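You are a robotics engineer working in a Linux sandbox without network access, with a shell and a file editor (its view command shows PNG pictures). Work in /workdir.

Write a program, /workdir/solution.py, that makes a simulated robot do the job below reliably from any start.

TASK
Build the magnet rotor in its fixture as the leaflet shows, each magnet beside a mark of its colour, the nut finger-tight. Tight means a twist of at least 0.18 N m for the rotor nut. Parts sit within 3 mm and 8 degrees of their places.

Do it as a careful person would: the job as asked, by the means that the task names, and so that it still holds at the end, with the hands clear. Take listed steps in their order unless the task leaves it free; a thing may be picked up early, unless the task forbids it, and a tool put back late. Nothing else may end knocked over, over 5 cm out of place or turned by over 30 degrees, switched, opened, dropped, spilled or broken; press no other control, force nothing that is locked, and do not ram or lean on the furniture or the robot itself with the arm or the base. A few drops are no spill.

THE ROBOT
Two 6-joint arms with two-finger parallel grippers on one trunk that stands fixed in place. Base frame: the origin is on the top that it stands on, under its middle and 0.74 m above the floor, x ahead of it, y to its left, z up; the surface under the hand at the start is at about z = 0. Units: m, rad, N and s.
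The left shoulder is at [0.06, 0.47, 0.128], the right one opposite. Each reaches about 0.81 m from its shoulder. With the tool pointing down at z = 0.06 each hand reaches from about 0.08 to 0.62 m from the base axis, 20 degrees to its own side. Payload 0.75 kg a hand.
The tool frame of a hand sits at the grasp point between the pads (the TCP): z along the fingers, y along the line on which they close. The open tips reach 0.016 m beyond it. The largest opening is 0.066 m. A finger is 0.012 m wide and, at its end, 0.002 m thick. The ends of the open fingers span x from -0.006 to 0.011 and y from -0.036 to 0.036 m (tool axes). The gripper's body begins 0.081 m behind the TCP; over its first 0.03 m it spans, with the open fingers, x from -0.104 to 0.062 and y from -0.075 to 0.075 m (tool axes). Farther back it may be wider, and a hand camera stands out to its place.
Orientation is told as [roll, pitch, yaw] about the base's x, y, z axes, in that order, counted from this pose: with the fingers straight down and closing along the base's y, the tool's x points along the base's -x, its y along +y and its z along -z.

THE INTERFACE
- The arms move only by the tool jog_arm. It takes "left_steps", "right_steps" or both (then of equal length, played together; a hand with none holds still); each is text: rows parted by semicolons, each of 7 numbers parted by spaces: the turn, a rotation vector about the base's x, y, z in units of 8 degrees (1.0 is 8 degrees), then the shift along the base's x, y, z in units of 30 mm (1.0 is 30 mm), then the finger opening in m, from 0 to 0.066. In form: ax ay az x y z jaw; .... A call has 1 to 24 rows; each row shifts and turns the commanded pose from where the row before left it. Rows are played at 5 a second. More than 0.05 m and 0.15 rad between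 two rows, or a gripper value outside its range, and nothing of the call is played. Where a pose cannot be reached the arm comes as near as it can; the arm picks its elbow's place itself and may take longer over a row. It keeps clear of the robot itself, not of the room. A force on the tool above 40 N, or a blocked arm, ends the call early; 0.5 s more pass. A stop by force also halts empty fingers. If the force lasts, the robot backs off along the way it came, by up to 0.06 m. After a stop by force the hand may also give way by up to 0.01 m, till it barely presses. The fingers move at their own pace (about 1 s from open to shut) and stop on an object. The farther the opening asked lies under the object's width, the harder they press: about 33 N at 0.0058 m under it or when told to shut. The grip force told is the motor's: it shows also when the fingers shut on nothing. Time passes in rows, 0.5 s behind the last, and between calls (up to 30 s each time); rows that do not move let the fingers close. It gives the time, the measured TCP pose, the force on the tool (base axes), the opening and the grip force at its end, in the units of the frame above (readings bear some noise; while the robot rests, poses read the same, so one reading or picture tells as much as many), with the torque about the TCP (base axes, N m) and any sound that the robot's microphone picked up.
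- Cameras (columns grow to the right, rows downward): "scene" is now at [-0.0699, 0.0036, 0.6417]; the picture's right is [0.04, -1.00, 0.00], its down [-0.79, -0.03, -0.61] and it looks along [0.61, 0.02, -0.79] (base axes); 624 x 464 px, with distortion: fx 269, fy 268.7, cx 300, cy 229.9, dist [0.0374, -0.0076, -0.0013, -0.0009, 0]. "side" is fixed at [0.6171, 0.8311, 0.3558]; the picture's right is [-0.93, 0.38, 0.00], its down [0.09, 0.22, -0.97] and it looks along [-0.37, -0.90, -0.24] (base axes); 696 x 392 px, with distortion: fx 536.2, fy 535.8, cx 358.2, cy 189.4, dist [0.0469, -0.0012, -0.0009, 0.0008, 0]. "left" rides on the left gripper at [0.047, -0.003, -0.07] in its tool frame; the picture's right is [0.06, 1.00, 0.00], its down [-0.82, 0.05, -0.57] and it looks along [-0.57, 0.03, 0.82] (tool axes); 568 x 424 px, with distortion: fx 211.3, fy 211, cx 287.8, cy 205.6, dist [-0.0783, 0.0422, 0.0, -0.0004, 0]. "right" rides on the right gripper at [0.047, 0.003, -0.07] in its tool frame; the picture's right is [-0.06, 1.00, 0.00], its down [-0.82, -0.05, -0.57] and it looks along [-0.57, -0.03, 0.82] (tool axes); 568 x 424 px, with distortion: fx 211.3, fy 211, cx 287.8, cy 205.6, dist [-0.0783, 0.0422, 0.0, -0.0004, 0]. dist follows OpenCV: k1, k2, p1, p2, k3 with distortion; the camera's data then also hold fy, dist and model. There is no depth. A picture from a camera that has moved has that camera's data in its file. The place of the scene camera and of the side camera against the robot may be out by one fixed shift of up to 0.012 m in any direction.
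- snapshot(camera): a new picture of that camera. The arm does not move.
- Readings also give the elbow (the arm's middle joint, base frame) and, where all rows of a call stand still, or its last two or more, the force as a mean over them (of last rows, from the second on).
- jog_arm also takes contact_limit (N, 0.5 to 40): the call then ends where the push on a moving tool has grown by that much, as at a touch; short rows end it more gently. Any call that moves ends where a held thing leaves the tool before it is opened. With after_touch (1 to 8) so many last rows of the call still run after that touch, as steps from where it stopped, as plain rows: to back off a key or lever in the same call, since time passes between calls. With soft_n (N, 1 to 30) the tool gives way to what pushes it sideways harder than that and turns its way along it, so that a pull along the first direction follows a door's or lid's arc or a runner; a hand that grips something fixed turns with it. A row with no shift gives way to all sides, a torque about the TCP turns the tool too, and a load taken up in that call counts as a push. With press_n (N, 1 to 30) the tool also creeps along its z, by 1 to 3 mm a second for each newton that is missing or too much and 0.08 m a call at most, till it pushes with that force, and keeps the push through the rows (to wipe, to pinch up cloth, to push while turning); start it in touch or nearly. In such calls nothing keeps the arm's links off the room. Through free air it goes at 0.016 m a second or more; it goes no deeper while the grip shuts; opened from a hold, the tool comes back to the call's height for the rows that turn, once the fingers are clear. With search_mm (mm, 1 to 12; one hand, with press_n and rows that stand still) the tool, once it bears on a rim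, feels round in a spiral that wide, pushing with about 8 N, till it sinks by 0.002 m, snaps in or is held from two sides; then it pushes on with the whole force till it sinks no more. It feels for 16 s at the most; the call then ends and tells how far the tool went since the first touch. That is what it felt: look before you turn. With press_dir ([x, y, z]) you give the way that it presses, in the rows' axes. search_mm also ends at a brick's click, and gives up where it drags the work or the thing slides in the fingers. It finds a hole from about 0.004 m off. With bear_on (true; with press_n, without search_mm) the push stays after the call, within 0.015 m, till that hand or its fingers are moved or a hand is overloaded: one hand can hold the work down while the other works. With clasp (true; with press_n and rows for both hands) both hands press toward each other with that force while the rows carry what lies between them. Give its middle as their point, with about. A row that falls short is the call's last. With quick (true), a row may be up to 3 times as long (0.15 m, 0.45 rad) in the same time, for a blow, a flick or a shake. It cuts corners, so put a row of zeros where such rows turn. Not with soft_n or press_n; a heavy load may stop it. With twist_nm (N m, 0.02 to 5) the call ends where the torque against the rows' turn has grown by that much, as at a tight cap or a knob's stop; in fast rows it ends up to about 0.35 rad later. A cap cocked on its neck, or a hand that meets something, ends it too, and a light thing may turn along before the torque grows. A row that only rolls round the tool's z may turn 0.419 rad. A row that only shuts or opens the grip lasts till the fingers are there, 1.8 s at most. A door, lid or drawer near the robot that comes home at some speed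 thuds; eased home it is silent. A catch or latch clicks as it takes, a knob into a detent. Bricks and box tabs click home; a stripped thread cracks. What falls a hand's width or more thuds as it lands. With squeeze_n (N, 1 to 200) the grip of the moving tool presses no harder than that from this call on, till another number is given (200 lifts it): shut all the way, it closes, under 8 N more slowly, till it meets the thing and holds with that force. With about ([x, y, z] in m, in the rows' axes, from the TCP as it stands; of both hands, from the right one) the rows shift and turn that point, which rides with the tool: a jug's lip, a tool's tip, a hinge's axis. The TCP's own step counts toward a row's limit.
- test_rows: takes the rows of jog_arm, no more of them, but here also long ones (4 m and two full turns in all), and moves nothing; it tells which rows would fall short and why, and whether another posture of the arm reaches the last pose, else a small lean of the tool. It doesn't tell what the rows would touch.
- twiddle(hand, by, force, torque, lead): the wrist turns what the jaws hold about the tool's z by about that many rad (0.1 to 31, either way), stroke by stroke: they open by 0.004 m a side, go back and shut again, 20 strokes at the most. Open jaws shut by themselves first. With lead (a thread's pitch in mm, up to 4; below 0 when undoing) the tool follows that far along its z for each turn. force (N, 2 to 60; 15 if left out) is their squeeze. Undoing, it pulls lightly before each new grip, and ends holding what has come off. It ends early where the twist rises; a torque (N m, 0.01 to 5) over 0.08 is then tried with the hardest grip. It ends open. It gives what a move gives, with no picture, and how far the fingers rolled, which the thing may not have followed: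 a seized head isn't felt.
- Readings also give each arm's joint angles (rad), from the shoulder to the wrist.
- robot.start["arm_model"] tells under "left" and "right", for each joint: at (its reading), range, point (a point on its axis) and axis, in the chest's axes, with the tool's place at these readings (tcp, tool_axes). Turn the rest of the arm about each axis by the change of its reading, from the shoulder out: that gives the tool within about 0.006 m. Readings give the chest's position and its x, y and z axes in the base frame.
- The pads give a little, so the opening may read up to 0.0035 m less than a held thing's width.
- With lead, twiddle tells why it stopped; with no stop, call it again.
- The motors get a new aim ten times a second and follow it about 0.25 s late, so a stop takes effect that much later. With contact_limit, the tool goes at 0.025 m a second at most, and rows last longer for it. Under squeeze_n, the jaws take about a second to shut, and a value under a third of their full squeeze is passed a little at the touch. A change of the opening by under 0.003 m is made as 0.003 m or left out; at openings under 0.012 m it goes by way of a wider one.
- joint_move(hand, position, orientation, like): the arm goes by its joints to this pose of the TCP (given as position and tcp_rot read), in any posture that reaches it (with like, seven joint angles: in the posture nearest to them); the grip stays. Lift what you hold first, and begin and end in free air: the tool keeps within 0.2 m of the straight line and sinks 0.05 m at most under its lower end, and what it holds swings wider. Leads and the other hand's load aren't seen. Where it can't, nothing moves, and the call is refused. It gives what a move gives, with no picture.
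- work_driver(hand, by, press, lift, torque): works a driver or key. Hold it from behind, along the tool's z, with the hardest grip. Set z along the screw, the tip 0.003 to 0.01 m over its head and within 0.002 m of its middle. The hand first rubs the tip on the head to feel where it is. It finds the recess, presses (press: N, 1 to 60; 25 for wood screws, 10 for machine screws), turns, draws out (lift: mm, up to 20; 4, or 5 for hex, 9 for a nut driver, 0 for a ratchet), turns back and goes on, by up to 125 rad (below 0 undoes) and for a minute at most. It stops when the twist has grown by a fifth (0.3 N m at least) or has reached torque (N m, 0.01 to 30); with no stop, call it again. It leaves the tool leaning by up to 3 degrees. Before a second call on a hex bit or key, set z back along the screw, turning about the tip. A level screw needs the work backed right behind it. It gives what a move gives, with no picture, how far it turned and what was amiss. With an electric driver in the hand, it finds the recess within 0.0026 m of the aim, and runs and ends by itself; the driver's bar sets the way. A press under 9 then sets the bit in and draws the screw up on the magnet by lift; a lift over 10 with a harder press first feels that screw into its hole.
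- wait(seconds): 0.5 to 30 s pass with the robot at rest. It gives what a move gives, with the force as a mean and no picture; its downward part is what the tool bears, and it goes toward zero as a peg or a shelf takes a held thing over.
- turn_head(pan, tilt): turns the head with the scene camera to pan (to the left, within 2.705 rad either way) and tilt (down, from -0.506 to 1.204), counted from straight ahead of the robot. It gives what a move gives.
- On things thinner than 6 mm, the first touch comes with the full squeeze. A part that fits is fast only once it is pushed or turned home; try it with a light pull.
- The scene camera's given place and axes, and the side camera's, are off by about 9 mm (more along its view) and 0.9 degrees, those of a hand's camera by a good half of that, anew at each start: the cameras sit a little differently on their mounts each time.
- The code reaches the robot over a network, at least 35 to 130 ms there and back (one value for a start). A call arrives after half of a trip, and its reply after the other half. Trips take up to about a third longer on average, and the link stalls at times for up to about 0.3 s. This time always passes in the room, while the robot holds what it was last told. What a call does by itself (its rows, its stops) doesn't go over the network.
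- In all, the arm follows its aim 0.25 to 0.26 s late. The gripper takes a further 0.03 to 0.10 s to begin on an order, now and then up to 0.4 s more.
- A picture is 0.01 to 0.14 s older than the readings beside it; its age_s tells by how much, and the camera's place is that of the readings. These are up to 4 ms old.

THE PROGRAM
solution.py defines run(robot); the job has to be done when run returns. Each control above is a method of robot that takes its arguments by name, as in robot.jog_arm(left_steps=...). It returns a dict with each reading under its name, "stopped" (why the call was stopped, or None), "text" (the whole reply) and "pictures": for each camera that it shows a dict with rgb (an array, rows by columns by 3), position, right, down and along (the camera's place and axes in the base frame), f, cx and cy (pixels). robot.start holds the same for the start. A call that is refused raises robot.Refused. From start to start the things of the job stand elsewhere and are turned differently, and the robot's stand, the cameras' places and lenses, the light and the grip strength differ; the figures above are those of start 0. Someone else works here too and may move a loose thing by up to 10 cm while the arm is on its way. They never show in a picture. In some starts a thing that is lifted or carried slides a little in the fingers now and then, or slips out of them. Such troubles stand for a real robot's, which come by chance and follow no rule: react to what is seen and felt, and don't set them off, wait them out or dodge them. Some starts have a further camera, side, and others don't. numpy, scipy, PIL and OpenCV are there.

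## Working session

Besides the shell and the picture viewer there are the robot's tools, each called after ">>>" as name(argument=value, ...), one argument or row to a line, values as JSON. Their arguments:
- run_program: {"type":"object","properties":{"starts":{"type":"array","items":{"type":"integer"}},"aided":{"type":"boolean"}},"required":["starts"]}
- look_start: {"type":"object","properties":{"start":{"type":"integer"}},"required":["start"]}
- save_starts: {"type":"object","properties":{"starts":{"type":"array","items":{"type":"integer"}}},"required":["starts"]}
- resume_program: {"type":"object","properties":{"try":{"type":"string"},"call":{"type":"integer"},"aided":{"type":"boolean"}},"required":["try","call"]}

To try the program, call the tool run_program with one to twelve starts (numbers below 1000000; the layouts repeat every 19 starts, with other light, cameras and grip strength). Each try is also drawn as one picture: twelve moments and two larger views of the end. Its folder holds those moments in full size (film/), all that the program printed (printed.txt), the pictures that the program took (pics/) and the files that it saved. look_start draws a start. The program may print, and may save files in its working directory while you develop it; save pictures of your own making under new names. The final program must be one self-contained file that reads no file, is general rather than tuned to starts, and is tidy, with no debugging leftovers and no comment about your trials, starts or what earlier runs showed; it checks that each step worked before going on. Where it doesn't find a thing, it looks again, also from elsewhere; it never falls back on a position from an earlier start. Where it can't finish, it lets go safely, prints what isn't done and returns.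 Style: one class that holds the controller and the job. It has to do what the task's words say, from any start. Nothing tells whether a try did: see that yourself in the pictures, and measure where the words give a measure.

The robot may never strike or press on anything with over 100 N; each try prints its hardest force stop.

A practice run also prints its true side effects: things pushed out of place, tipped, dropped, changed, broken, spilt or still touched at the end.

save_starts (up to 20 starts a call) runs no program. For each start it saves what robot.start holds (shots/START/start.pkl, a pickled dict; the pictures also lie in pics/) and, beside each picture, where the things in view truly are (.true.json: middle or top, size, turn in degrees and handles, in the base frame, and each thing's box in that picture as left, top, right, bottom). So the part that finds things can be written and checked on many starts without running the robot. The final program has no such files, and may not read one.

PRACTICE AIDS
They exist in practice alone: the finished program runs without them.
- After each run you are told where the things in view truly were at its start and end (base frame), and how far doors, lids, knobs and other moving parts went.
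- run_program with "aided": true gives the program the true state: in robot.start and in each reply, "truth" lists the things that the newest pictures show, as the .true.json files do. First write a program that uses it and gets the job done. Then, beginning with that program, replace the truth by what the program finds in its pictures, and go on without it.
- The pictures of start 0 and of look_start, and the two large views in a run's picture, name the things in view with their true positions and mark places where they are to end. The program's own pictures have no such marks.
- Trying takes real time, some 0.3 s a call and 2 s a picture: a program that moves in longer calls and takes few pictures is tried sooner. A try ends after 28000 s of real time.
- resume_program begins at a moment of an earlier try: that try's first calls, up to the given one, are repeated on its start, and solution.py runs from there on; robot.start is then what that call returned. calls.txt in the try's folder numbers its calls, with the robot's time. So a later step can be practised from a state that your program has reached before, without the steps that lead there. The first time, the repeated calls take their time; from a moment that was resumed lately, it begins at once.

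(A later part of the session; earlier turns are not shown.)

View /workdir/v/a.png

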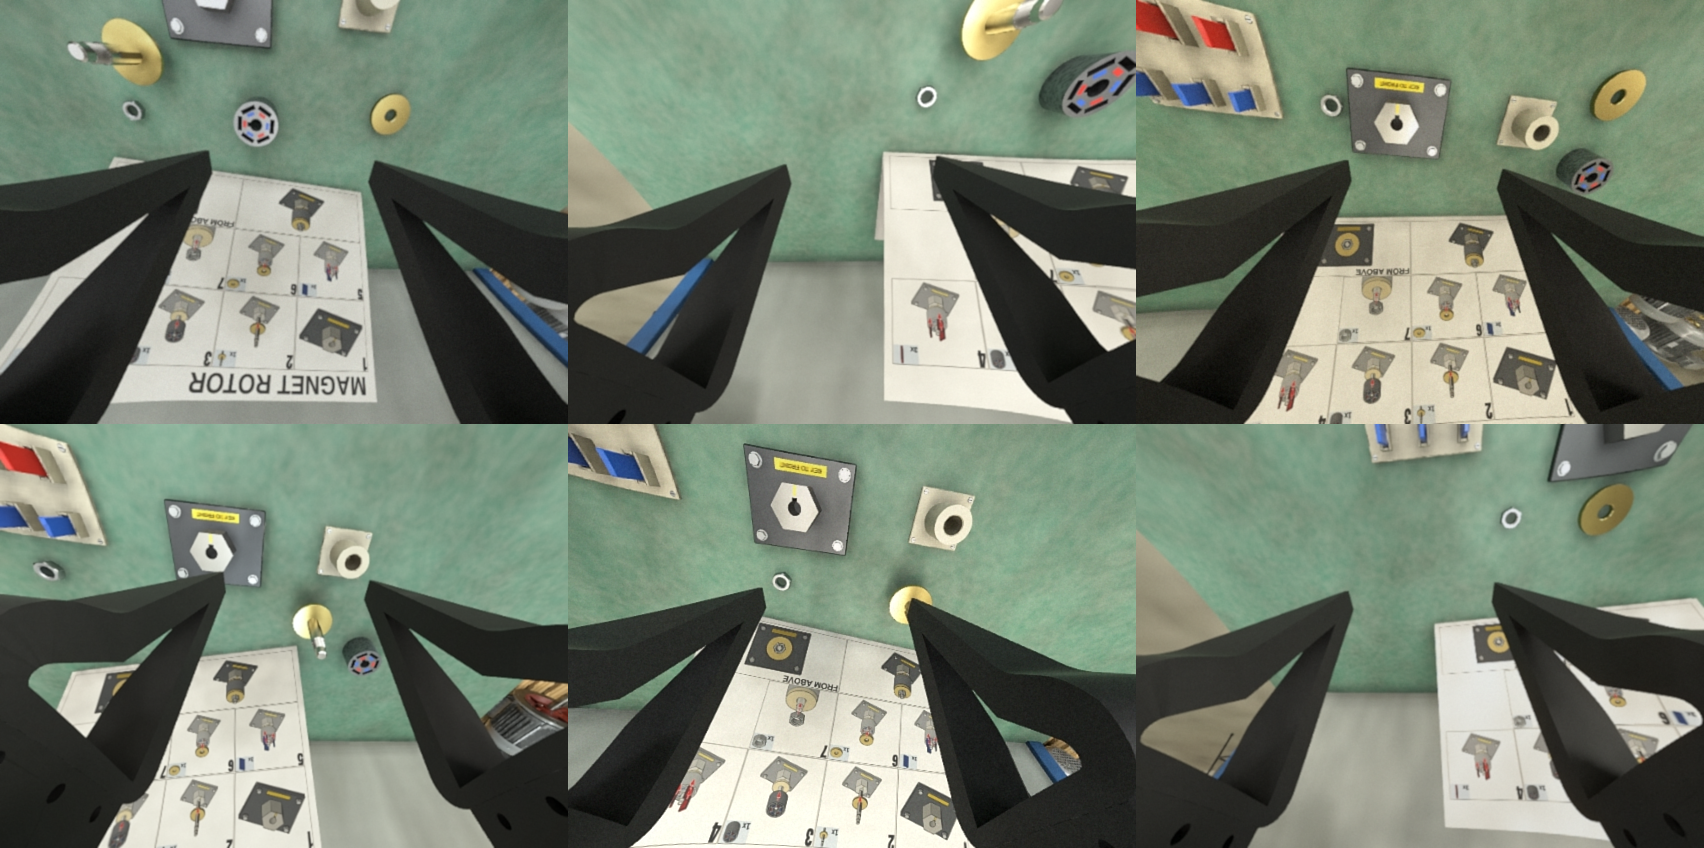

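View /workdir/v/b.png

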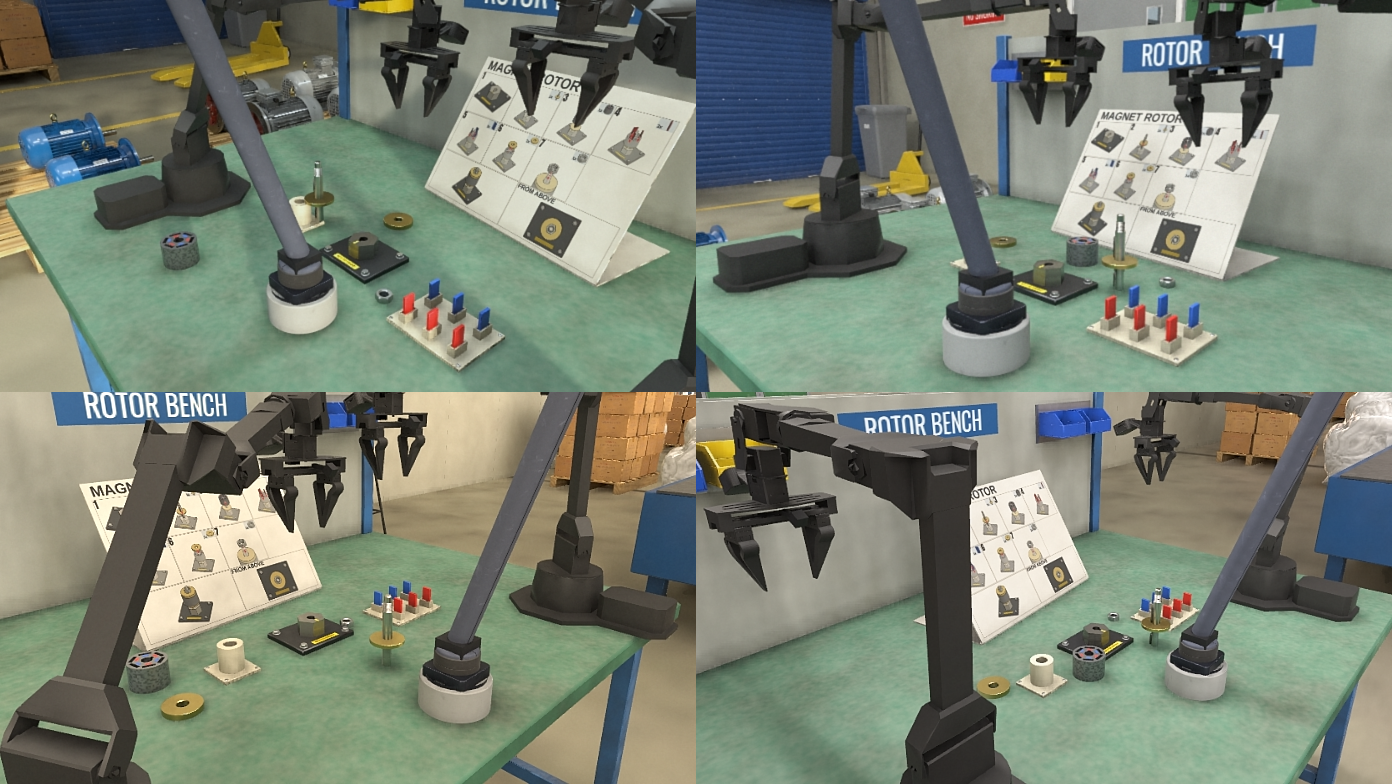

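View /workdir/runs/002_start3/pics/000_scene.png

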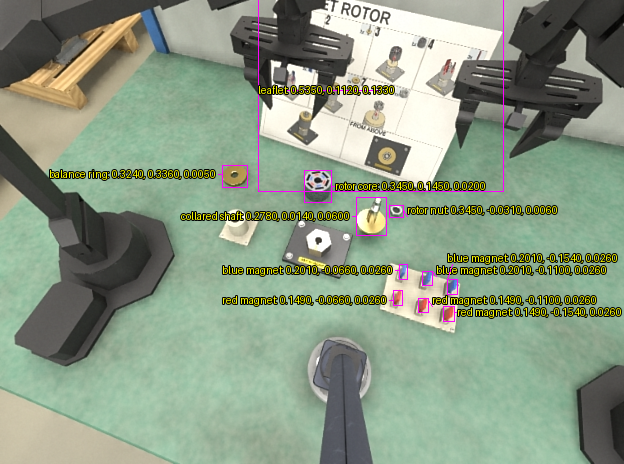

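```bash
cd /workdir; cat > devbase.py <<'E'
import numpy as np, pickle, time, cv2
from scipy.spatial.transform import Rotation as Rot
R0=np.diag([-1.,1.,-1.])
def rpy(r,p,y): return Rot.from_euler('xyz',[r,p,y]).as_matrix()@R0
class D:
    def __init__(s,robot):
        s.r=robot; s.last=robot.start; s.log=[]; s.jaw={'left':.066,'right':.066}
    def pose(s,h): return np.array(s.last[h+'_position']),rpy(*s.last[h+'_tcp_rot'])
    def rows(s,h,dp,dr,jaw=None,n=None,**kw):
        if jaw is not None: s.jaw[h]=jaw
        if n is None: n=int(max(1,np.ceil(np.linalg.norm(dp)/.03),np.ceil(np.linalg.norm(dr)/.13)))
        row=' '.join('%.4f'%v for v in [*(np.array(dr)/n/np.radians(8)),*(np.array(dp)/n/.03),s.jaw[h]])
        while n>0:
            k=min(n,24); n-=k
            s.last=s.r.jog_arm(**{h+'_steps':';'.join([row]*k)},**kw)
        return s.last
    def go(s,h,p,R,it=1,**kw):
        for i in range(it):
            p0,Rc=s.pose(h)
            s.rows(h,np.array(p)-p0,Rot.from_matrix(R@Rc.T).as_rotvec(),**kw)
            p1,R1=s.pose(h)
            print('go',h,np.round(p,4),'err mm',np.round((p1-p)*1e3,1),'deg',np.round(np.degrees(Rot.from_matrix(R1@R.T).as_rotvec()),2),s.last['stopped'],list(s.last.get('pictures',{})),s.last[h+'_wrist_force'],'t',s.last['time_s'])
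    def snap(s,cam,tag):
        o=s.r.snapshot(camera=cam)
        s.log.append((tag,cam,o,{k:v for k,v in s.last.items() if k!='pictures'}))
        cv2.imwrite(f'x_{len(s.log):02d}_{tag}.png',o['pictures'][cam]['rgb'][...,::-1])
        return o
    def save(s): pickle.dump(s.log,open('log.pkl','wb'))
E
cat devbase.py > solution.py; cat >> solution.py <<'E'
def run(robot):
    d=D(robot)
    T={t['name']:np.array(t['centre']) for t in robot.start['truth']} if isinstance(robot.start['truth'],list) else print(robot.start['truth'])
    print(robot.start['truth'])
    d.go('left',[.25,.40,.25],rpy(0,0,0),it=3)
    print(d.last['text'])
    h='right'
    d.go(h,[.24,.10,.2],rpy(0,0,0),it=2); o=d.snap(h,'fix'); print(o['text']); print(o.keys())
    d.go(h,[.24,.10,.10],rpy(0,0,0),it=2); d.snap(h,'fix')
    d.go(h,[.24,.10,.07],rpy(0,0,0),it=2); d.snap(h,'fix')
    d.go(h,[.24,.10,.09],rpy(0,.4,0),it=2); d.snap(h,'fix')
    d.go(h,[.345,.145,.10],rpy(0,0,0),it=2); d.snap(h,'core')
    d.go(h,[.345,.145,.065],rpy(0,0,0),it=2); d.snap(h,'core')
    d.go(h,[.345,.145,.2],rpy(0,0,0),it=1)
    d.go(h,[.278,.014,.17],rpy(0,0,0),it=2); d.snap(h,'shaft')
    d.go(h,[.278,.014,.14],rpy(0,0,0),it=2); d.snap(h,'shaft')
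    d.go(h,[.278,.014,.14],rpy(0,0,1.57),it=2); d.snap(h,'shaft')
    d.go(h,[.278,.014,.14],rpy(0,0,3.0),it=2); d.snap(h,'shaft')
    d.go(h,[.278,.014,.14],rpy(0,0,0),it=1)
    d.go(h,[.278,.014,.14],rpy(0,0,-1.57),it=2); d.snap(h,'shaft')
    d.go(h,[.278,.014,.2],rpy(0,0,0),it=1)
    d.go(h,[.175,-.11,.2],rpy(0,0,0),it=1)
    d.go(h,[.19,-.11,.09],rpy(0,0,0),it=2); d.snap(h,'mag')
    d.go(h,[.19,-.11,.2],rpy(0,0,0),it=1)
    d.go(h,[.345,-.06,.2],rpy(0,0,0),it=1)
    d.go(h,[.345,-.06,.13],rpy(0,0,0),it=1);d.snap(h,'nut')
    h='left'
    d.go(h,[.324,.336,.04],rpy(0,0,0),it=2); d.snap(h,'ring')
    d.go(h,[.324,.336,.22],rpy(0,0,0),it=1)
    d.go(h,[.40,.2,.22],rpy(0,-.3,0),it=1); d.snap(h,'leaf')
    d.save()
E
```

```text
(no output)
```

>>> run_program(
  starts=[3],
  aided=true,
)

```text
start 3: the program ran to its end; ended at 58 s after 53 calls; force stops 0; side effects: none; picture: runs/003_start3/film.png
truly, at the start (base frame, m): collared shaft middle [0.278, 0.014, 0.06], turned -176.0 degrees; rotor core middle [0.345, 0.145, 0.02], turned -2.0 degrees; red magnet middle [0.149, -0.066, 0.026], turned -90.0 degrees; blue magnet middle [0.201, -0.066, 0.026], turned -90.0 degrees; red magnet middle [0.149, -0.11, 0.026], turned -90.0 degrees; blue magnet middle [0.201, -0.11, 0.026], turned -90.0 degrees; red magnet middle [0.149, -0.154, 0.026], turned -90.0 degrees; blue magnet middle [0.201, -0.154, 0.026], turned -90.0 degrees; balance ring middle [0.324, 0.336, 0.005], turned 130.0 degrees; rotor nut middle [0.345, -0.031, 0.006], turned -144.0 degrees; leaflet middle [0.535, 0.112, 0.133], turned -95.0 degrees
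truly, at the end (base frame, m): collared shaft middle [0.278, 0.014, 0.06], turned -176.0 degrees; rotor core middle [0.345, 0.145, 0.02], turned -2.0 degrees; red magnet middle [0.149, -0.066, 0.026], turned -90.0 degrees; blue magnet middle [0.201, -0.066, 0.026], turned -90.0 degrees; red magnet middle [0.149, -0.11, 0.026], turned -90.0 degrees; blue magnet middle [0.201, -0.11, 0.026], turned -90.0 degrees; red magnet middle [0.149, -0.154, 0.026], turned -90.0 degrees; blue magnet middle [0.201, -0.154, 0.026], turned -90.0 degrees; balance ring middle [0.324, 0.336, 0.005], turned 130.0 degrees; rotor nut middle [0.345, -0.031, 0.006], turned -144.0 degrees; leaflet middle [0.535, 0.112, 0.133], turned -95.0 degrees
0.6  -62.8 -110.5] deg [ 0.12  1.43 -0.12] None [] [-1.5, -4.8, 1.8] t 17.0
go right [0.278 0.014 0.17 ] err mm [  2.1   3.3 -11.8] deg [-0.8   0.63 -0.11] None [] [4.0, 6.6, -2.5] t 18.6
go right [0.278 0.014 0.17 ] err mm [0.5 0.7 0.1] deg [-0.29  0.    0.  ] None [] [10.5, 22.4, 5.3] t 19.4
go right [0.278 0.014 0.14 ] err mm [-0.9 -0.9 -0.3] deg [ 0.   -0.11  0.11] None [] [10.0, 20.9, 3.5] t 20.5
go right [0.278 0.014 0.14 ] err mm [-1.  -1.1 -0.1] deg [ 0.   -0.23  0.11] None [] [1.9, 5.8, -3.4] t 21.4
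go right [0.278 0.014 0.14 ] err mm [ 0.  -0.2 12.5] deg [-0.28  2.75 -0.35] None [] [-7.7, -18.4, -6.3] t 24.7
go right [0.278 0.014 0.14 ] err mm [  2.1   0.2 -12.1] deg [-1.2   0.51  0.17] None [] [10.2, 22.2, 2.2] t 25.5
go right [0.278 0.014 0.14 ] err mm [-1.4  0.4 11.4] deg [0.36 2.55 0.  ] None [] [-7.2, -15.3, -5.4] t 28.4
go right [0.278 0.014 0.14 ] err mm [ 1.2  0.8 -5.9] deg [-0.53  0.36  0.23] None [] [5.3, 14.5, 3.6] t 29.2
go right [0.278 0.014 0.14 ] err mm [-3.8 -0.2  5.6] deg [-2.69  1.2   0.2 ] None [] [-7.7, -18.1, -5.4] t 34.8
go right [0.278 0.014 0.14 ] err mm [  2.3   0.8 -12.2] deg [-2.46 -0.11 -0.17] None [] [8.8, 19.4, 2.2] t 38.0
go right [0.278 0.014 0.14 ] err mm [-0.2  0.5  0.6] deg [-0.4  -0.29 -0.06] None [] [8.9, 21.9, 5.0] t 38.8
go right [0.278 0.014 0.2  ] err mm [-0.3  0.2 11.4] deg [-0.27  2.69 -0.51] None [] [-0.3, -1.8, 1.0] t 42.2
go right [ 0.175 -0.11   0.2  ] err mm [2.5 2.7 0.3] deg [-0.4   0.29  0.4 ] None [] [3.0, 10.5, 3.4] t 44.1
go right [ 0.19 -0.11  0.09] err mm [-1.9 -5.7  9. ] deg [ 1.14 -0.35 -0.34] None [] [-0.6, 1.1, 3.5] t 45.5
go right [ 0.19 -0.11  0.09] err mm [-0.8 -4.2 -5.6] deg [-0.52  0.   -0.11] None [] [-3.1, -8.5, -0.6] t 46.3
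go right [ 0.19 -0.11  0.2 ] err mm [  0.5   4.1 -10.5] deg [-1.2   0.34  0.52] None [] [0.7, 1.7, -5.4] t 47.9
go right [ 0.345 -0.06   0.2  ] err mm [-0.3  2.7  7.8] deg [ 1.03 -0.35 -0.4 ] None [] [-9.7, -13.6, -6.9] t 49.6
go right [ 0.345 -0.06   0.13 ] err mm [-1.3  1.1 -5.4] deg [-0.29  0.8   0.12] None [] [7.5, 12.5, 1.3] t 50.9
go left [0.324 0.336 0.04 ] err mm [0.1 1.8 5.1] deg [ 0.   -0.4   0.17] None [] [2.1, -1.4, 4.6] t 53.2
go left [0.324 0.336 0.04 ] err mm [-0.8 -1.3 -1.3] deg [ 0.11 -0.17 -0.29] None [] [1.6, -1.3, 5.1] t 54.0
go left [0.324 0.336 0.22 ] err mm [  0.   -1.  -11.1] deg [ 0.52  1.03 -0.  ] None [] [-0.9, -0.2, -6.2] t 56.3
go left [0.4  0.2  0.22] err mm [-3.7  3.   2.8] deg [-0.11  0.29 -0.26] None [] [-6.6, 6.8, -3.9] t 58.1
```

```bash
cd /workdir/runs/003_start3; ls . pics film; cut -c1-260 printed.txt | head -75; head -8 calls.txt | cut -c1-250
```

```text
.:
calls.txt
film
film.png
log.pkl
pics
printed.txt
solution.py
x_01_fix.png
x_02_fix.png
x_03_fix.png
x_04_fix.png
x_05_core.png
x_06_core.png
x_07_shaft.png
x_08_shaft.png
x_09_shaft.png
x_10_shaft.png
x_11_shaft.png
x_12_mag.png
x_13_nut.png
x_14_ring.png
x_15_leaf.png

film:
00_0s.png
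01_5s.png
02_10s.png
03_16s.png
04_21s.png
05_28s.png
06_35s.png
07_42s.png
08_48s.png
09_53s.png
10_58s.png
11_58s.png

pics:
000_left.json
000_left.png
000_right.json
000_right.png
000_scene.json
000_scene.png
000_side.json
000_side.png
007_right.json
007_right.png
010_right.json
010_right.png
013_right.json
013_right.png
017_right.json
017_right.png
020_right.json
020_right.png
024_right.json
024_right.png
028_right.json
028_right.png
032_right.json
032_right.png
035_right.json
035_right.png
039_right.json
039_right.png
044_right.json
044_right.png
050_right.json
050_right.png
055_right.json
055_right.png
059_left.json
059_left.png
062_left.json
062_left.png
[{'name': 'collared shaft', 'centre': [0.278, 0.014, 0.06], 'size': [0.056, 0.056, 0.12], 'yaw': -176.0, 'tilt': 0, 'foot_top_z': [0.0, 0.12]}, {'name': 'rotor core', 'centre': [0.345, 0.145, 0.02], 'size': [0.058, 0.058, 0.04], 'yaw': -2.0, 'tilt': 0, 'foot_t
go left [0.25 0.4  0.25] err mm [3.  0.1 3.2] deg [-0.52 -0.17  0.23] None [] [5.1, -2.6, 3.9] t 2.2
go left [0.25 0.4  0.25] err mm [-0.6  0.8  0.8] deg [-0.23  0.   -0.29] None [] [6.4, -1.0, 4.6] t 3.0
go left [0.25 0.4  0.25] err mm [-1.5 -0.2  0.3] deg [0.   0.   0.23] None [] [4.0, -0.9, 4.1] t 3.8
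time_s: 3.8
left_position: [0.2485, 0.3998, 0.2503]
left_tcp_rot: [0.0, 0.0, 0.004]
left_wrist_force: [4.0, -0.9, 4.1]
left_moment: [-0.06, 0.11, -0.02]
left_width: 0.066
left_finger_force: 0.1
left_joint angles: [0.356, -0.518, 0.0, 1.983, 0.0, 1.679, 0.358]
left_elbow: [-0.031, 0.5041, 0.4179]
right_position: [0.3355, -0.1098, 0.2446]
right_tcp_rot: [-0.012, 0.011, 0.003]
right_wrist_force: [-2.4, -2.5, -1.2]
right_moment: [0.11, -0.01, 0.0]
right_width: 0.066
right_finger_force: 0.1
right_joint angles: [0.918, 0.363, 0.0, 1.016, 0.002, 1.778, 0.913]
right_elbow: [0.1588, -0.341, 0.387]
left joints allow a turn about the tool's z of: [3.316, -2.618]
chest position: [-0.0001, -0.0001, 0.128]
chest axes: [[1.0, 0.0, 0.0], [0.0, 1.0, 0.0], [0.0, 0.0, 1.0]]
head pan, tilt: [0.347, 1.061]
go right [0.24 0.1  0.2 ] err mm [ 35.7 -85.2  15.2] deg [-0.69  0.28  0.63] None [] [-3.4, -7.5, -2.2] t 5.4
go right [0.24 0.1  0.2 ] err mm [ 36.3 -84.7  16.9] deg [-0.34 -0.    0.17] None [] [-3.2, -6.8, -1.1] t 6.2
taken
dict_keys(['stopped', 'text', 'taken', 'truth', 'pictures'])
go right [0.24 0.1  0.1 ] err mm [ 15.7 -41.4  55.6] deg [ 0.63 -0.4   0.4 ] None [] [-0.6, -1.0, 3.0] t 7.6
go right [0.24 0.1  0.1 ] err mm [ 12.9 -36.3  45.9] deg [ 0.52 -0.4   0.29] None [] [-0.3, -1.0, 2.2] t 8.4
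go right [0.24 0.1  0.07] err mm [  2.6 -21.3  27.1] deg [-0.92  0.12 -0.11] None [] [-3.4, -6.3, 1.2] t 9.6
go right [0.24 0.1  0.07] err mm [  3.2 -17.6  21.9] deg [-0.4   0.   -0.11] None [] [-2.0, -6.9, 1.5] t 10.4
go right [0.24 0.1  0.09] err mm [  0.4 -16.7   1.1] deg [ -0.09 -22.12   0.14] None [] [-1.5, -5.6, 2.4] t 11.4
go right [0.24 0.1  0.09] err mm [  0.7 -15.7   2.6] deg [  0.39 -21.6   -0.08] None [] [0.2, 0.0, 2.6] t 12.5
go right [0.345 0.145 0.1  ] err mm [-103.7  -61.9   -9.9] deg [ 0.    1.49 -0.11] None [] [-0.3, -0.5, 1.3] t 13.5
go right [0.345 0.145 0.1  ] err mm [-103.3  -61.9  -10. ] deg [ 0.    1.49 -0.11] None [] [-1.8, -4.6, 1.8] t 14.3
go right [0.345 0.145 0.065] err mm [-101.2  -62.6   24.7] deg [ 0.12  1.43 -0.12] None [] [-0.7, -3.9, 2.5] t 15.2
go right [0.345 0.145 0.065] err mm [-100.7  -62.6   24.6] deg [ 0.12  1.43 -0.12] None [] [-1.7, -3.5, 2.1] t 16.0
go right [0.345 0.145 0.2  ] err mm [-100.6  -62.8 -110.5] deg [ 0.12  1.43 -0.12] None [] [-1.5, -4.8, 1.8] t 17.0
go right [0.278 0.014 0.17 ] err mm [  2.1   3.3 -11.8] deg [-0.8   0.63 -0.11] None [] [4.0, 6.6, -2.5] t 18.6
go right [0.278 0.014 0.17 ] err mm [0.5 0.7 0.1] deg [-0.29  0.    0.  ] None [] [10.5, 22.4, 5.3] t 19.4
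go right [0.278 0.014 0.14 ] err mm [-0.9 -0.9 -0.3] deg [ 0.   -0.11  0.11] None [] [10.0, 20.9, 3.5] t 20.5
go right [0.278 0.014 0.14 ] err mm [-1.  -1.1 -0.1] deg [ 0.   -0.23  0.11] None [] [1.9, 5.8, -3.4] t 21.4
go right [0.278 0.014 0.14 ] err mm [ 0.  -0.2 12.5] deg [-0.28  2.75 -0.35] None [] [-7.7, -18.4, -6.3] t 24.7
go right [0.278 0.014 0.14 ] err mm [  2.1   0.2 -12.1] deg [-1.2   0.51  0.17] None [] [10.2, 22.2, 2.2] t 25.5
go right [0.278 0.014 0.14 ] err mm [-1.4  0.4 11.4] deg [0.36 2.55 0.  ] None [] [-7.2, -15.3, -5.4] t 28.4
go right [0.278 0.014 0.14 ] err mm [ 1.2  0.8 -5.9] deg [-0.53  0.36  0.23] None [] [5.3, 14.5, 3.6] t 29.2
go right [0.278 0.014 0.14 ] err mm [-3.8 -0.2  5.6] deg [-2.69  1.2   0.2 ] None [] [-7.7, -18.1, -5.4] t 34.8
go right [0.278 0.014 0.14 ] err mm [  2.3   0.8 -12.2] deg [-2.46 -0.11 -0.17] None [] [8.8, 19.4, 2.2] t 38.0
go right [0.278 0.014 0.14 ] err mm [-0.2  0.5  0.6] deg [-0.4  -0.29 -0.06] None [] [8.9, 21.9, 5.0] t 38.8
go right [0.278 0.014 0.2  ] err mm [-0.3  0.2 11.4] deg [-0.27  2.69 -0.51] None [] [-0.3, -1.8, 1.0] t 42.2
go right [ 0.175 -0.11   0.2  ] err mm [2.5 2.7 0.3] deg [-0.4   0.29  0.4 ] None [] [3.0, 10.5, 3.4] t 44.1
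go right [ 0.19 -0.11  0.09] err mm [-1.9 -5.7  9. ] deg [ 1.14 -0.35 -0.34] None [] [-0.6, 1.1, 3.5] t 45.5
go right [ 0.19 -0.11  0.09] err mm [-0.8 -4.2 -5.6] deg [-0.52  0.   -0.11] None [] [-3.1, -8.5, -0.6] t 46.3
go right [ 0.19 -0.11  0.2 ] err mm [  0.5   4.1 -10.5] deg [-1.2   0.34  0.52] None [] [0.7, 1.7, -5.4] t 47.9
go right [ 0.345 -0.06   0.2  ] err mm [-0.3  2.7  7.8] deg [ 1.03 -0.35 -0.4 ] None [] [-9.7, -13.6, -6.9] t 49.6
go right [ 0.345 -0.06   0.13 ] err mm [-1.3  1.1 -5.4] deg [-0.29  0.8   0.12] None [] [7.5, 12.5, 1.3] t 50.9
go left [0.324 0.336 0.04 ] err mm [0.1 1.8 5.1] deg [ 0.   -0.4   0.17] None [] [2.1, -1.4, 4.6] t 53.2
go left [0.324 0.336 0.04 ] err mm [-0.8 -1.3 -1.3] deg [ 0.11 -0.17 -0.29] None [] [1.6, -1.3, 5.1] t 54.0
go left [0.324 0.336 0.22 ] err mm [  0.   -1.  -11.1] deg [ 0.52  1.03 -0.  ] None [] [-0.9, -0.2, -6.2] t 56.3
go left [0.4  0.2  0.22] err mm [-3.7  3.   2.8] deg [-0.11  0.29 -0.26] None [] [-6.6, 6.8, -3.9] t 58.1
1 2.2 s jog_arm
2 3.0 s jog_arm
3 3.8 s jog_arm
4 5.4 s jog_arm
5 6.2 s jog_arm
6 6.4 s snapshot
7 7.6 s jog_arm
8 8.4 s jog_arm
```

View /workdir/runs/003_start3/film.png

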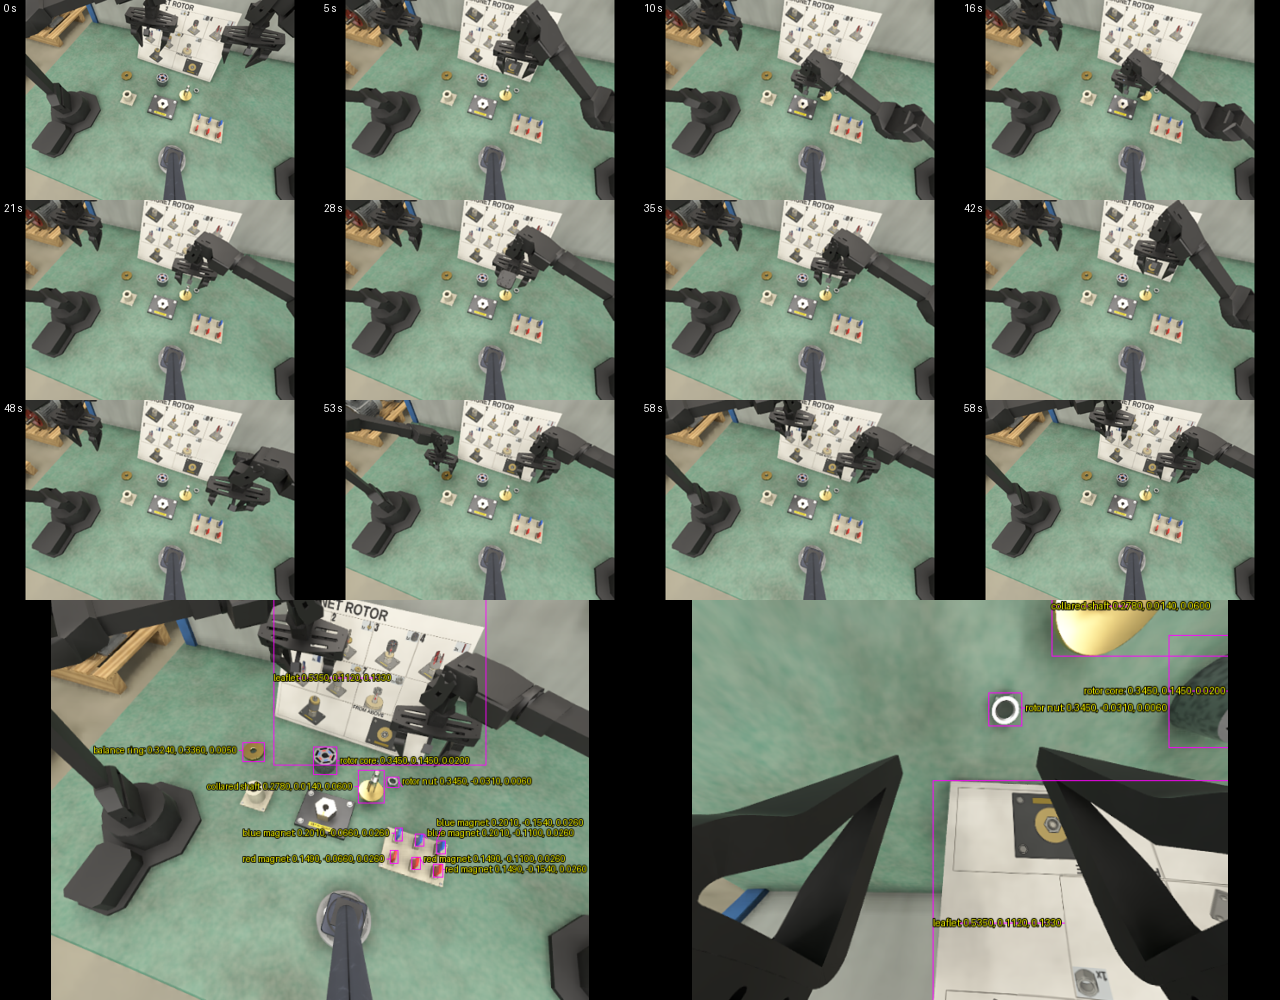

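```bash
cd /workdir; cat > mont.py <<'E'
import sys,cv2,numpy as np
# usage: mont.py out cols scale x0 y0 x1 y1 files...
o,cols,s=sys.argv[1],int(sys.argv[2]),float(sys.argv[3]); x0,y0,x1,y1=map(int,sys.argv[4:8])
ims=[]
for f in sys.argv[8:]:
    im=cv2.imread(f)[y0:y1,x0:x1]; im=cv2.resize(im,None,fx=s,fy=s,interpolation=cv2.INTER_CUBIC if s>=1 else cv2.INTER_AREA)
    cv2.putText(im,f.split('/')[-1][:-4],(3,14),0,.5,(255,0,255),1); ims.append(im)
h=max(i.shape[0] for i in ims);w=max(i.shape[1] for i in ims)
ims=[cv2.copyMakeBorder(i,0,h-i.shape[0],0,w-i.shape[1],0) for i in ims]
while len(ims)%cols: ims.append(ims[0]*0)
cv2.imwrite(o,np.vstack([np.hstack(ims[i:i+cols]) for i in range(0,len(ims),cols)]))
E
R=runs/003_start3; python3 mont.py v/a.png 3 1 0 0 568 424 $R/x_0{3,7,8,9}*.png $R/x_1{0,1,2,4,5}*.png
```

```text
(no output)
```

View /workdir/v/a.png

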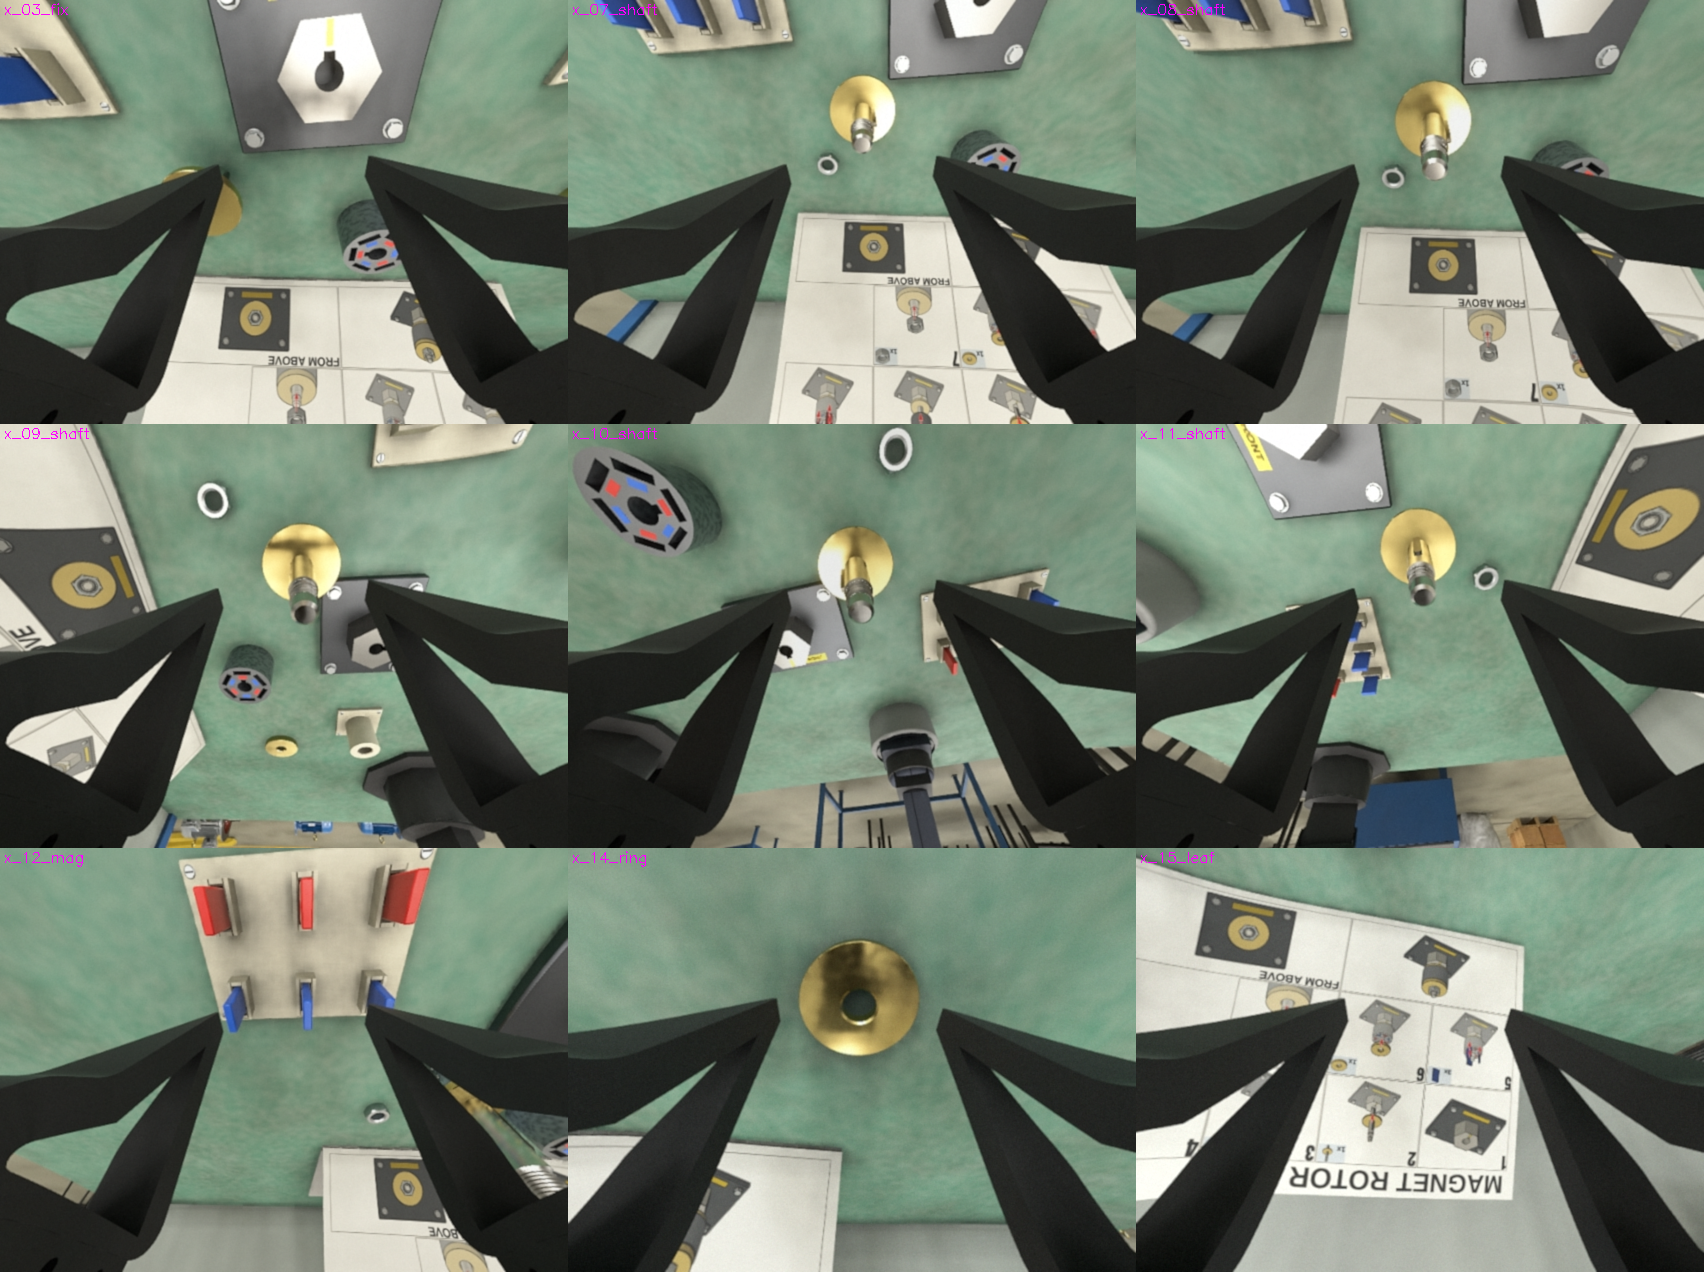

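```bash
cd /workdir; cat devbase.py > solution.py; cat >> solution.py <<'E'
def run(robot):
    d=D(robot)
    d.go('right',[.25,-.40,.25],rpy(0,0,0),it=1)
    h='left'
    d.go(h,[.22,.10,.12],rpy(0,0,0),it=2); d.snap(h,'fix')
    d.go(h,[.22,.10,.075],rpy(0,0,0),it=2); d.snap(h,'fix')
    def st(dp,dr=(0,0,0),n=1,**kw):
        p0,Ra=d.pose(h); j0=np.array(d.last[h+'_joint angles'])
        d.rows(h,np.array(dp)*1e-3,np.radians(dr),n=n,**kw)
        p1,Rb=d.pose(h); j1=np.array(d.last[h+'_joint angles'])
        print('step',dp,dr,n,'->',np.round((p1-p0)*1e3,1),np.round(np.degrees(Rot.from_matrix(Rb@Ra.T).as_rotvec()),2),'dj',np.round((j1-j0)*1e3)[[0,1,3,4,5,6]],'F',d.last[h+'_wrist_force'],d.last['time_s'], d.last['text'].split('\n')[0] if not d.last['text'].startswith('time') else '')
    st([0,0,30]); st([0,0,0]); st([0,0,0],n=5)
    for i in range(6): st([0,0,-2])
    for i in range(6): st([0,0,2])
    for i in range(6): st([2,0,0])
    for i in range(6): st([-2,0,0])
    for i in range(6): st([0,.5,0])
    for i in range(6): st([0,-.5,0])
    st([0,0,0],[0,0,60],10); st([0,0,0]);st([0,0,0],[0,0,-60],10)
    st([0,0,-30],n=1);st([0,0,30],n=1);st([0,0,-30],n=10);st([0,0,30],n=10)
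    d.go(h,[.345,.145,.10],rpy(0,0,0),it=2); d.snap(h,'core')
    d.go(h,[.355,.145,.07],rpy(0,0,0),it=2); d.snap(h,'core')
    d.go(h,[.33,.145,.18],rpy(0,0,0),it=1)
    c=np.array([.278,.014,0])
    for yaw in (-2.2,-1.57,-.8,0):
        u=np.array([np.cos(yaw),np.sin(yaw),0])
        d.go(h,c-u*.045+[0,0,.17],rpy(0,0,yaw),it=1)
        d.go(h,c-u*.04+[0,0,.075],rpy(0,0,yaw),it=2); d.snap(h,'shaft')
        d.go(h,c-u*.045+[0,0,.17],rpy(0,0,yaw),it=1)
    d.go(h,[.30,.2,.2],rpy(0,0,0),it=1)
    d.go(h,[.43,.2,.19],rpy(0,-.5,0),it=1); d.snap(h,'leaf')
    d.go(h,[.43,.08,.19],rpy(0,-.5,0),it=1); d.snap(h,'leaf')
    d.go(h,[.42,.08,.14],rpy(0,-.5,0),it=1); d.snap(h,'leaf')
    d.go(h,[.42,.2,.14],rpy(0,-.5,0),it=1); d.snap(h,'leaf')
    d.go(h,[.3,.3,.2],rpy(0,0,0),it=1)
    h='right'
    d.go(h,[.345,-.06,.2],rpy(0,0,0),it=1)
    d.go(h,[.345,-.031,.2],rpy(0,0,1.57),it=1)
    d.go(h,[.345,-.031,.06],rpy(0,0,1.57),it=2);d.snap(h,'nut')
    d.save()
E
```

```text
(no output)
```

>>> run_program(
  starts=[3],
  aided=true,
)

```text
start 3: the program ran to its end; ended at 103 s after 95 calls; force stops 0; side effects: none; picture: runs/004_start3/film.png
truly, at the start (base frame, m): collared shaft middle [0.278, 0.014, 0.06], turned -176.0 degrees; rotor core middle [0.345, 0.145, 0.02], turned -2.0 degrees; red magnet middle [0.149, -0.066, 0.026], turned -90.0 degrees; blue magnet middle [0.201, -0.066, 0.026], turned -90.0 degrees; red magnet middle [0.149, -0.11, 0.026], turned -90.0 degrees; blue magnet middle [0.201, -0.11, 0.026], turned -90.0 degrees; red magnet middle [0.149, -0.154, 0.026], turned -90.0 degrees; blue magnet middle [0.201, -0.154, 0.026], turned -90.0 degrees; balance ring middle [0.324, 0.336, 0.005], turned 130.0 degrees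; rotor nut middle [0.345, -0.031, 0.006], turned -144.0 degrees; leaflet middle [0.535, 0.112, 0.133], turned -95.0 degrees
truly, at the end (base frame, m): collared shaft middle [0.278, 0.014, 0.06], turned -176.0 degrees; rotor core middle [0.345, 0.145, 0.02], turned -2.0 degrees; red magnet middle [0.149, -0.066, 0.026], turned -90.0 degrees; blue magnet middle [0.201, -0.066, 0.026], turned -90.0 degrees; red magnet middle [0.149, -0.11, 0.026], turned -90.0 degrees; blue magnet middle [0.201, -0.11, 0.026], turned -90.0 degrees; red magnet middle [0.149, -0.154, 0.026], turned -90.0 degrees; blue magnet middle [0.201, -0.154, 0.026], turned -90.0 degrees; balance ring middle [0.324, 0.336, 0.005], turned 130.0 degrees; rotor nut middle [0.345, -0.031, 0.006], turned -144.0 degrees; leaflet middle [0.535, 0.112, 0.133], turned -95.0 degrees
3045 0.0504 0.17  ] err mm [ -1.7  -0.3 -16.2] deg [1.43 1.09 0.07] None [] [-0.3, 0.0, -5.2] t 67.0
go left [0.278 0.059 0.17 ] err mm [ 0.7 -1.9  5.9] deg [ 0.46 -1.2  -0.23] None [] [8.2, -13.8, 2.0] t 68.6
go left [0.278 0.054 0.075] err mm [-1.1  0.4 11.7] deg [-0.97 -0.98  0.18] None [] [0.8, -1.8, 3.7] t 70.0
go left [0.278 0.054 0.075] err mm [-1.1  1.3  0.1] deg [-0.23 -0.    0.06] None [] [-0.5, 0.1, 2.6] t 70.8
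go left [0.278 0.059 0.17 ] err mm [  0.    0.3 -15.7] deg [1.89 1.21 0.08] None [] [-0.9, 0.6, -5.8] t 72.3
go left [0.2466 0.0463 0.17  ] err mm [ 0.9 -1.1  1.3] deg [ 1.31 -1.52 -0.46] None [] [2.9, -5.4, -2.0] t 74.2
go left [0.2501 0.0427 0.075 ] err mm [-0.7  0.1 15.5] deg [-1.39 -0.96  0.4 ] None [] [-0.5, -2.4, 4.5] t 75.6
go left [0.2501 0.0427 0.075 ] err mm [ 0.6  1.4 -0.7] deg [-0.16 -0.16 -0.06] None [] [1.2, -1.8, 3.7] t 76.5
go left [0.2466 0.0463 0.17  ] err mm [  1.1   1.1 -15.9] deg [ 1.84  0.82 -0.18] None [] [-0.1, -1.0, -5.4] t 78.0
go left [0.233 0.014 0.17 ] err mm [-1.7 -1.5 10.4] deg [-0.17 -1.78 -0.17] None [] [-4.7, 14.1, -5.9] t 80.0
go left [0.238 0.014 0.075] err mm [-0.4 -2.1  6.3] deg [-0.17 -0.4   0.29] None [] [0.7, -4.0, 4.4] t 81.4
go left [0.238 0.014 0.075] err mm [ 0.3  0.4 -1.4] deg [-0.17 -0.    0.4 ] None [] [1.6, -3.0, 4.4] t 82.2
go left [0.233 0.014 0.17 ] err mm [  0.3   1.1 -19.1] deg [ 1.72  0.69 -0.12] None [] [0.0, 0.5, -5.6] t 83.9
go left [0.3 0.2 0.2] err mm [ 3.4 -2.5 13.6] deg [-1.49 -0.11 -0.12] None [] [7.6, -8.8, 2.6] t 86.0
go left [0.43 0.2  0.19] err mm [-4.6 -0.3  6.8] deg [-0.6   0.29 -0.44] None [] [1.5, -1.7, 5.3] t 87.7
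go left [0.43 0.08 0.19] err mm [-1.6  3.1 -8.1] deg [ 0.61  0.28 -0.47] None [] [-7.2, 10.8, -3.8] t 89.2
go left [0.42 0.08 0.14] err mm [ 1.8 -2.1  6.4] deg [-0.35 -0.46  0.49] None [] [0.7, -2.2, 4.8] t 90.3
go left [0.42 0.2  0.14] err mm [ 2.4  0.  -8.2] deg [0.61 0.63 0.33] None [] [8.4, -9.3, 0.5] t 92.0
go left [0.3 0.3 0.2] err mm [ 0.5 -0.9  6.6] deg [-0.4  -0.69  0.11] None [] [6.0, -5.2, 1.5] t 94.1
go right [ 0.345 -0.06   0.2  ] err mm [-3.4 -4.8 -3.3] deg [-0.57  0.11  0.4 ] None [] [-8.8, -13.6, -5.0] t 97.1
go right [ 0.345 -0.031  0.2  ] err mm [3.3 0.5 0.1] deg [-0.1   1.32 -0.86] None [] [-11.1, -16.9, -7.2] t 100.4
go right [ 0.345 -0.031  0.06 ] err mm [-0.7 -0.3 -2.1] deg [-0.23  0.29  0.46] None [] [5.4, 7.8, 1.7] t 102.1
go right [ 0.345 -0.031  0.06 ] err mm [-0.4 -0.1 -4. ] deg [-0.    0.23  0.46] None [] [7.8, 11.1, 0.6] t 102.9
```

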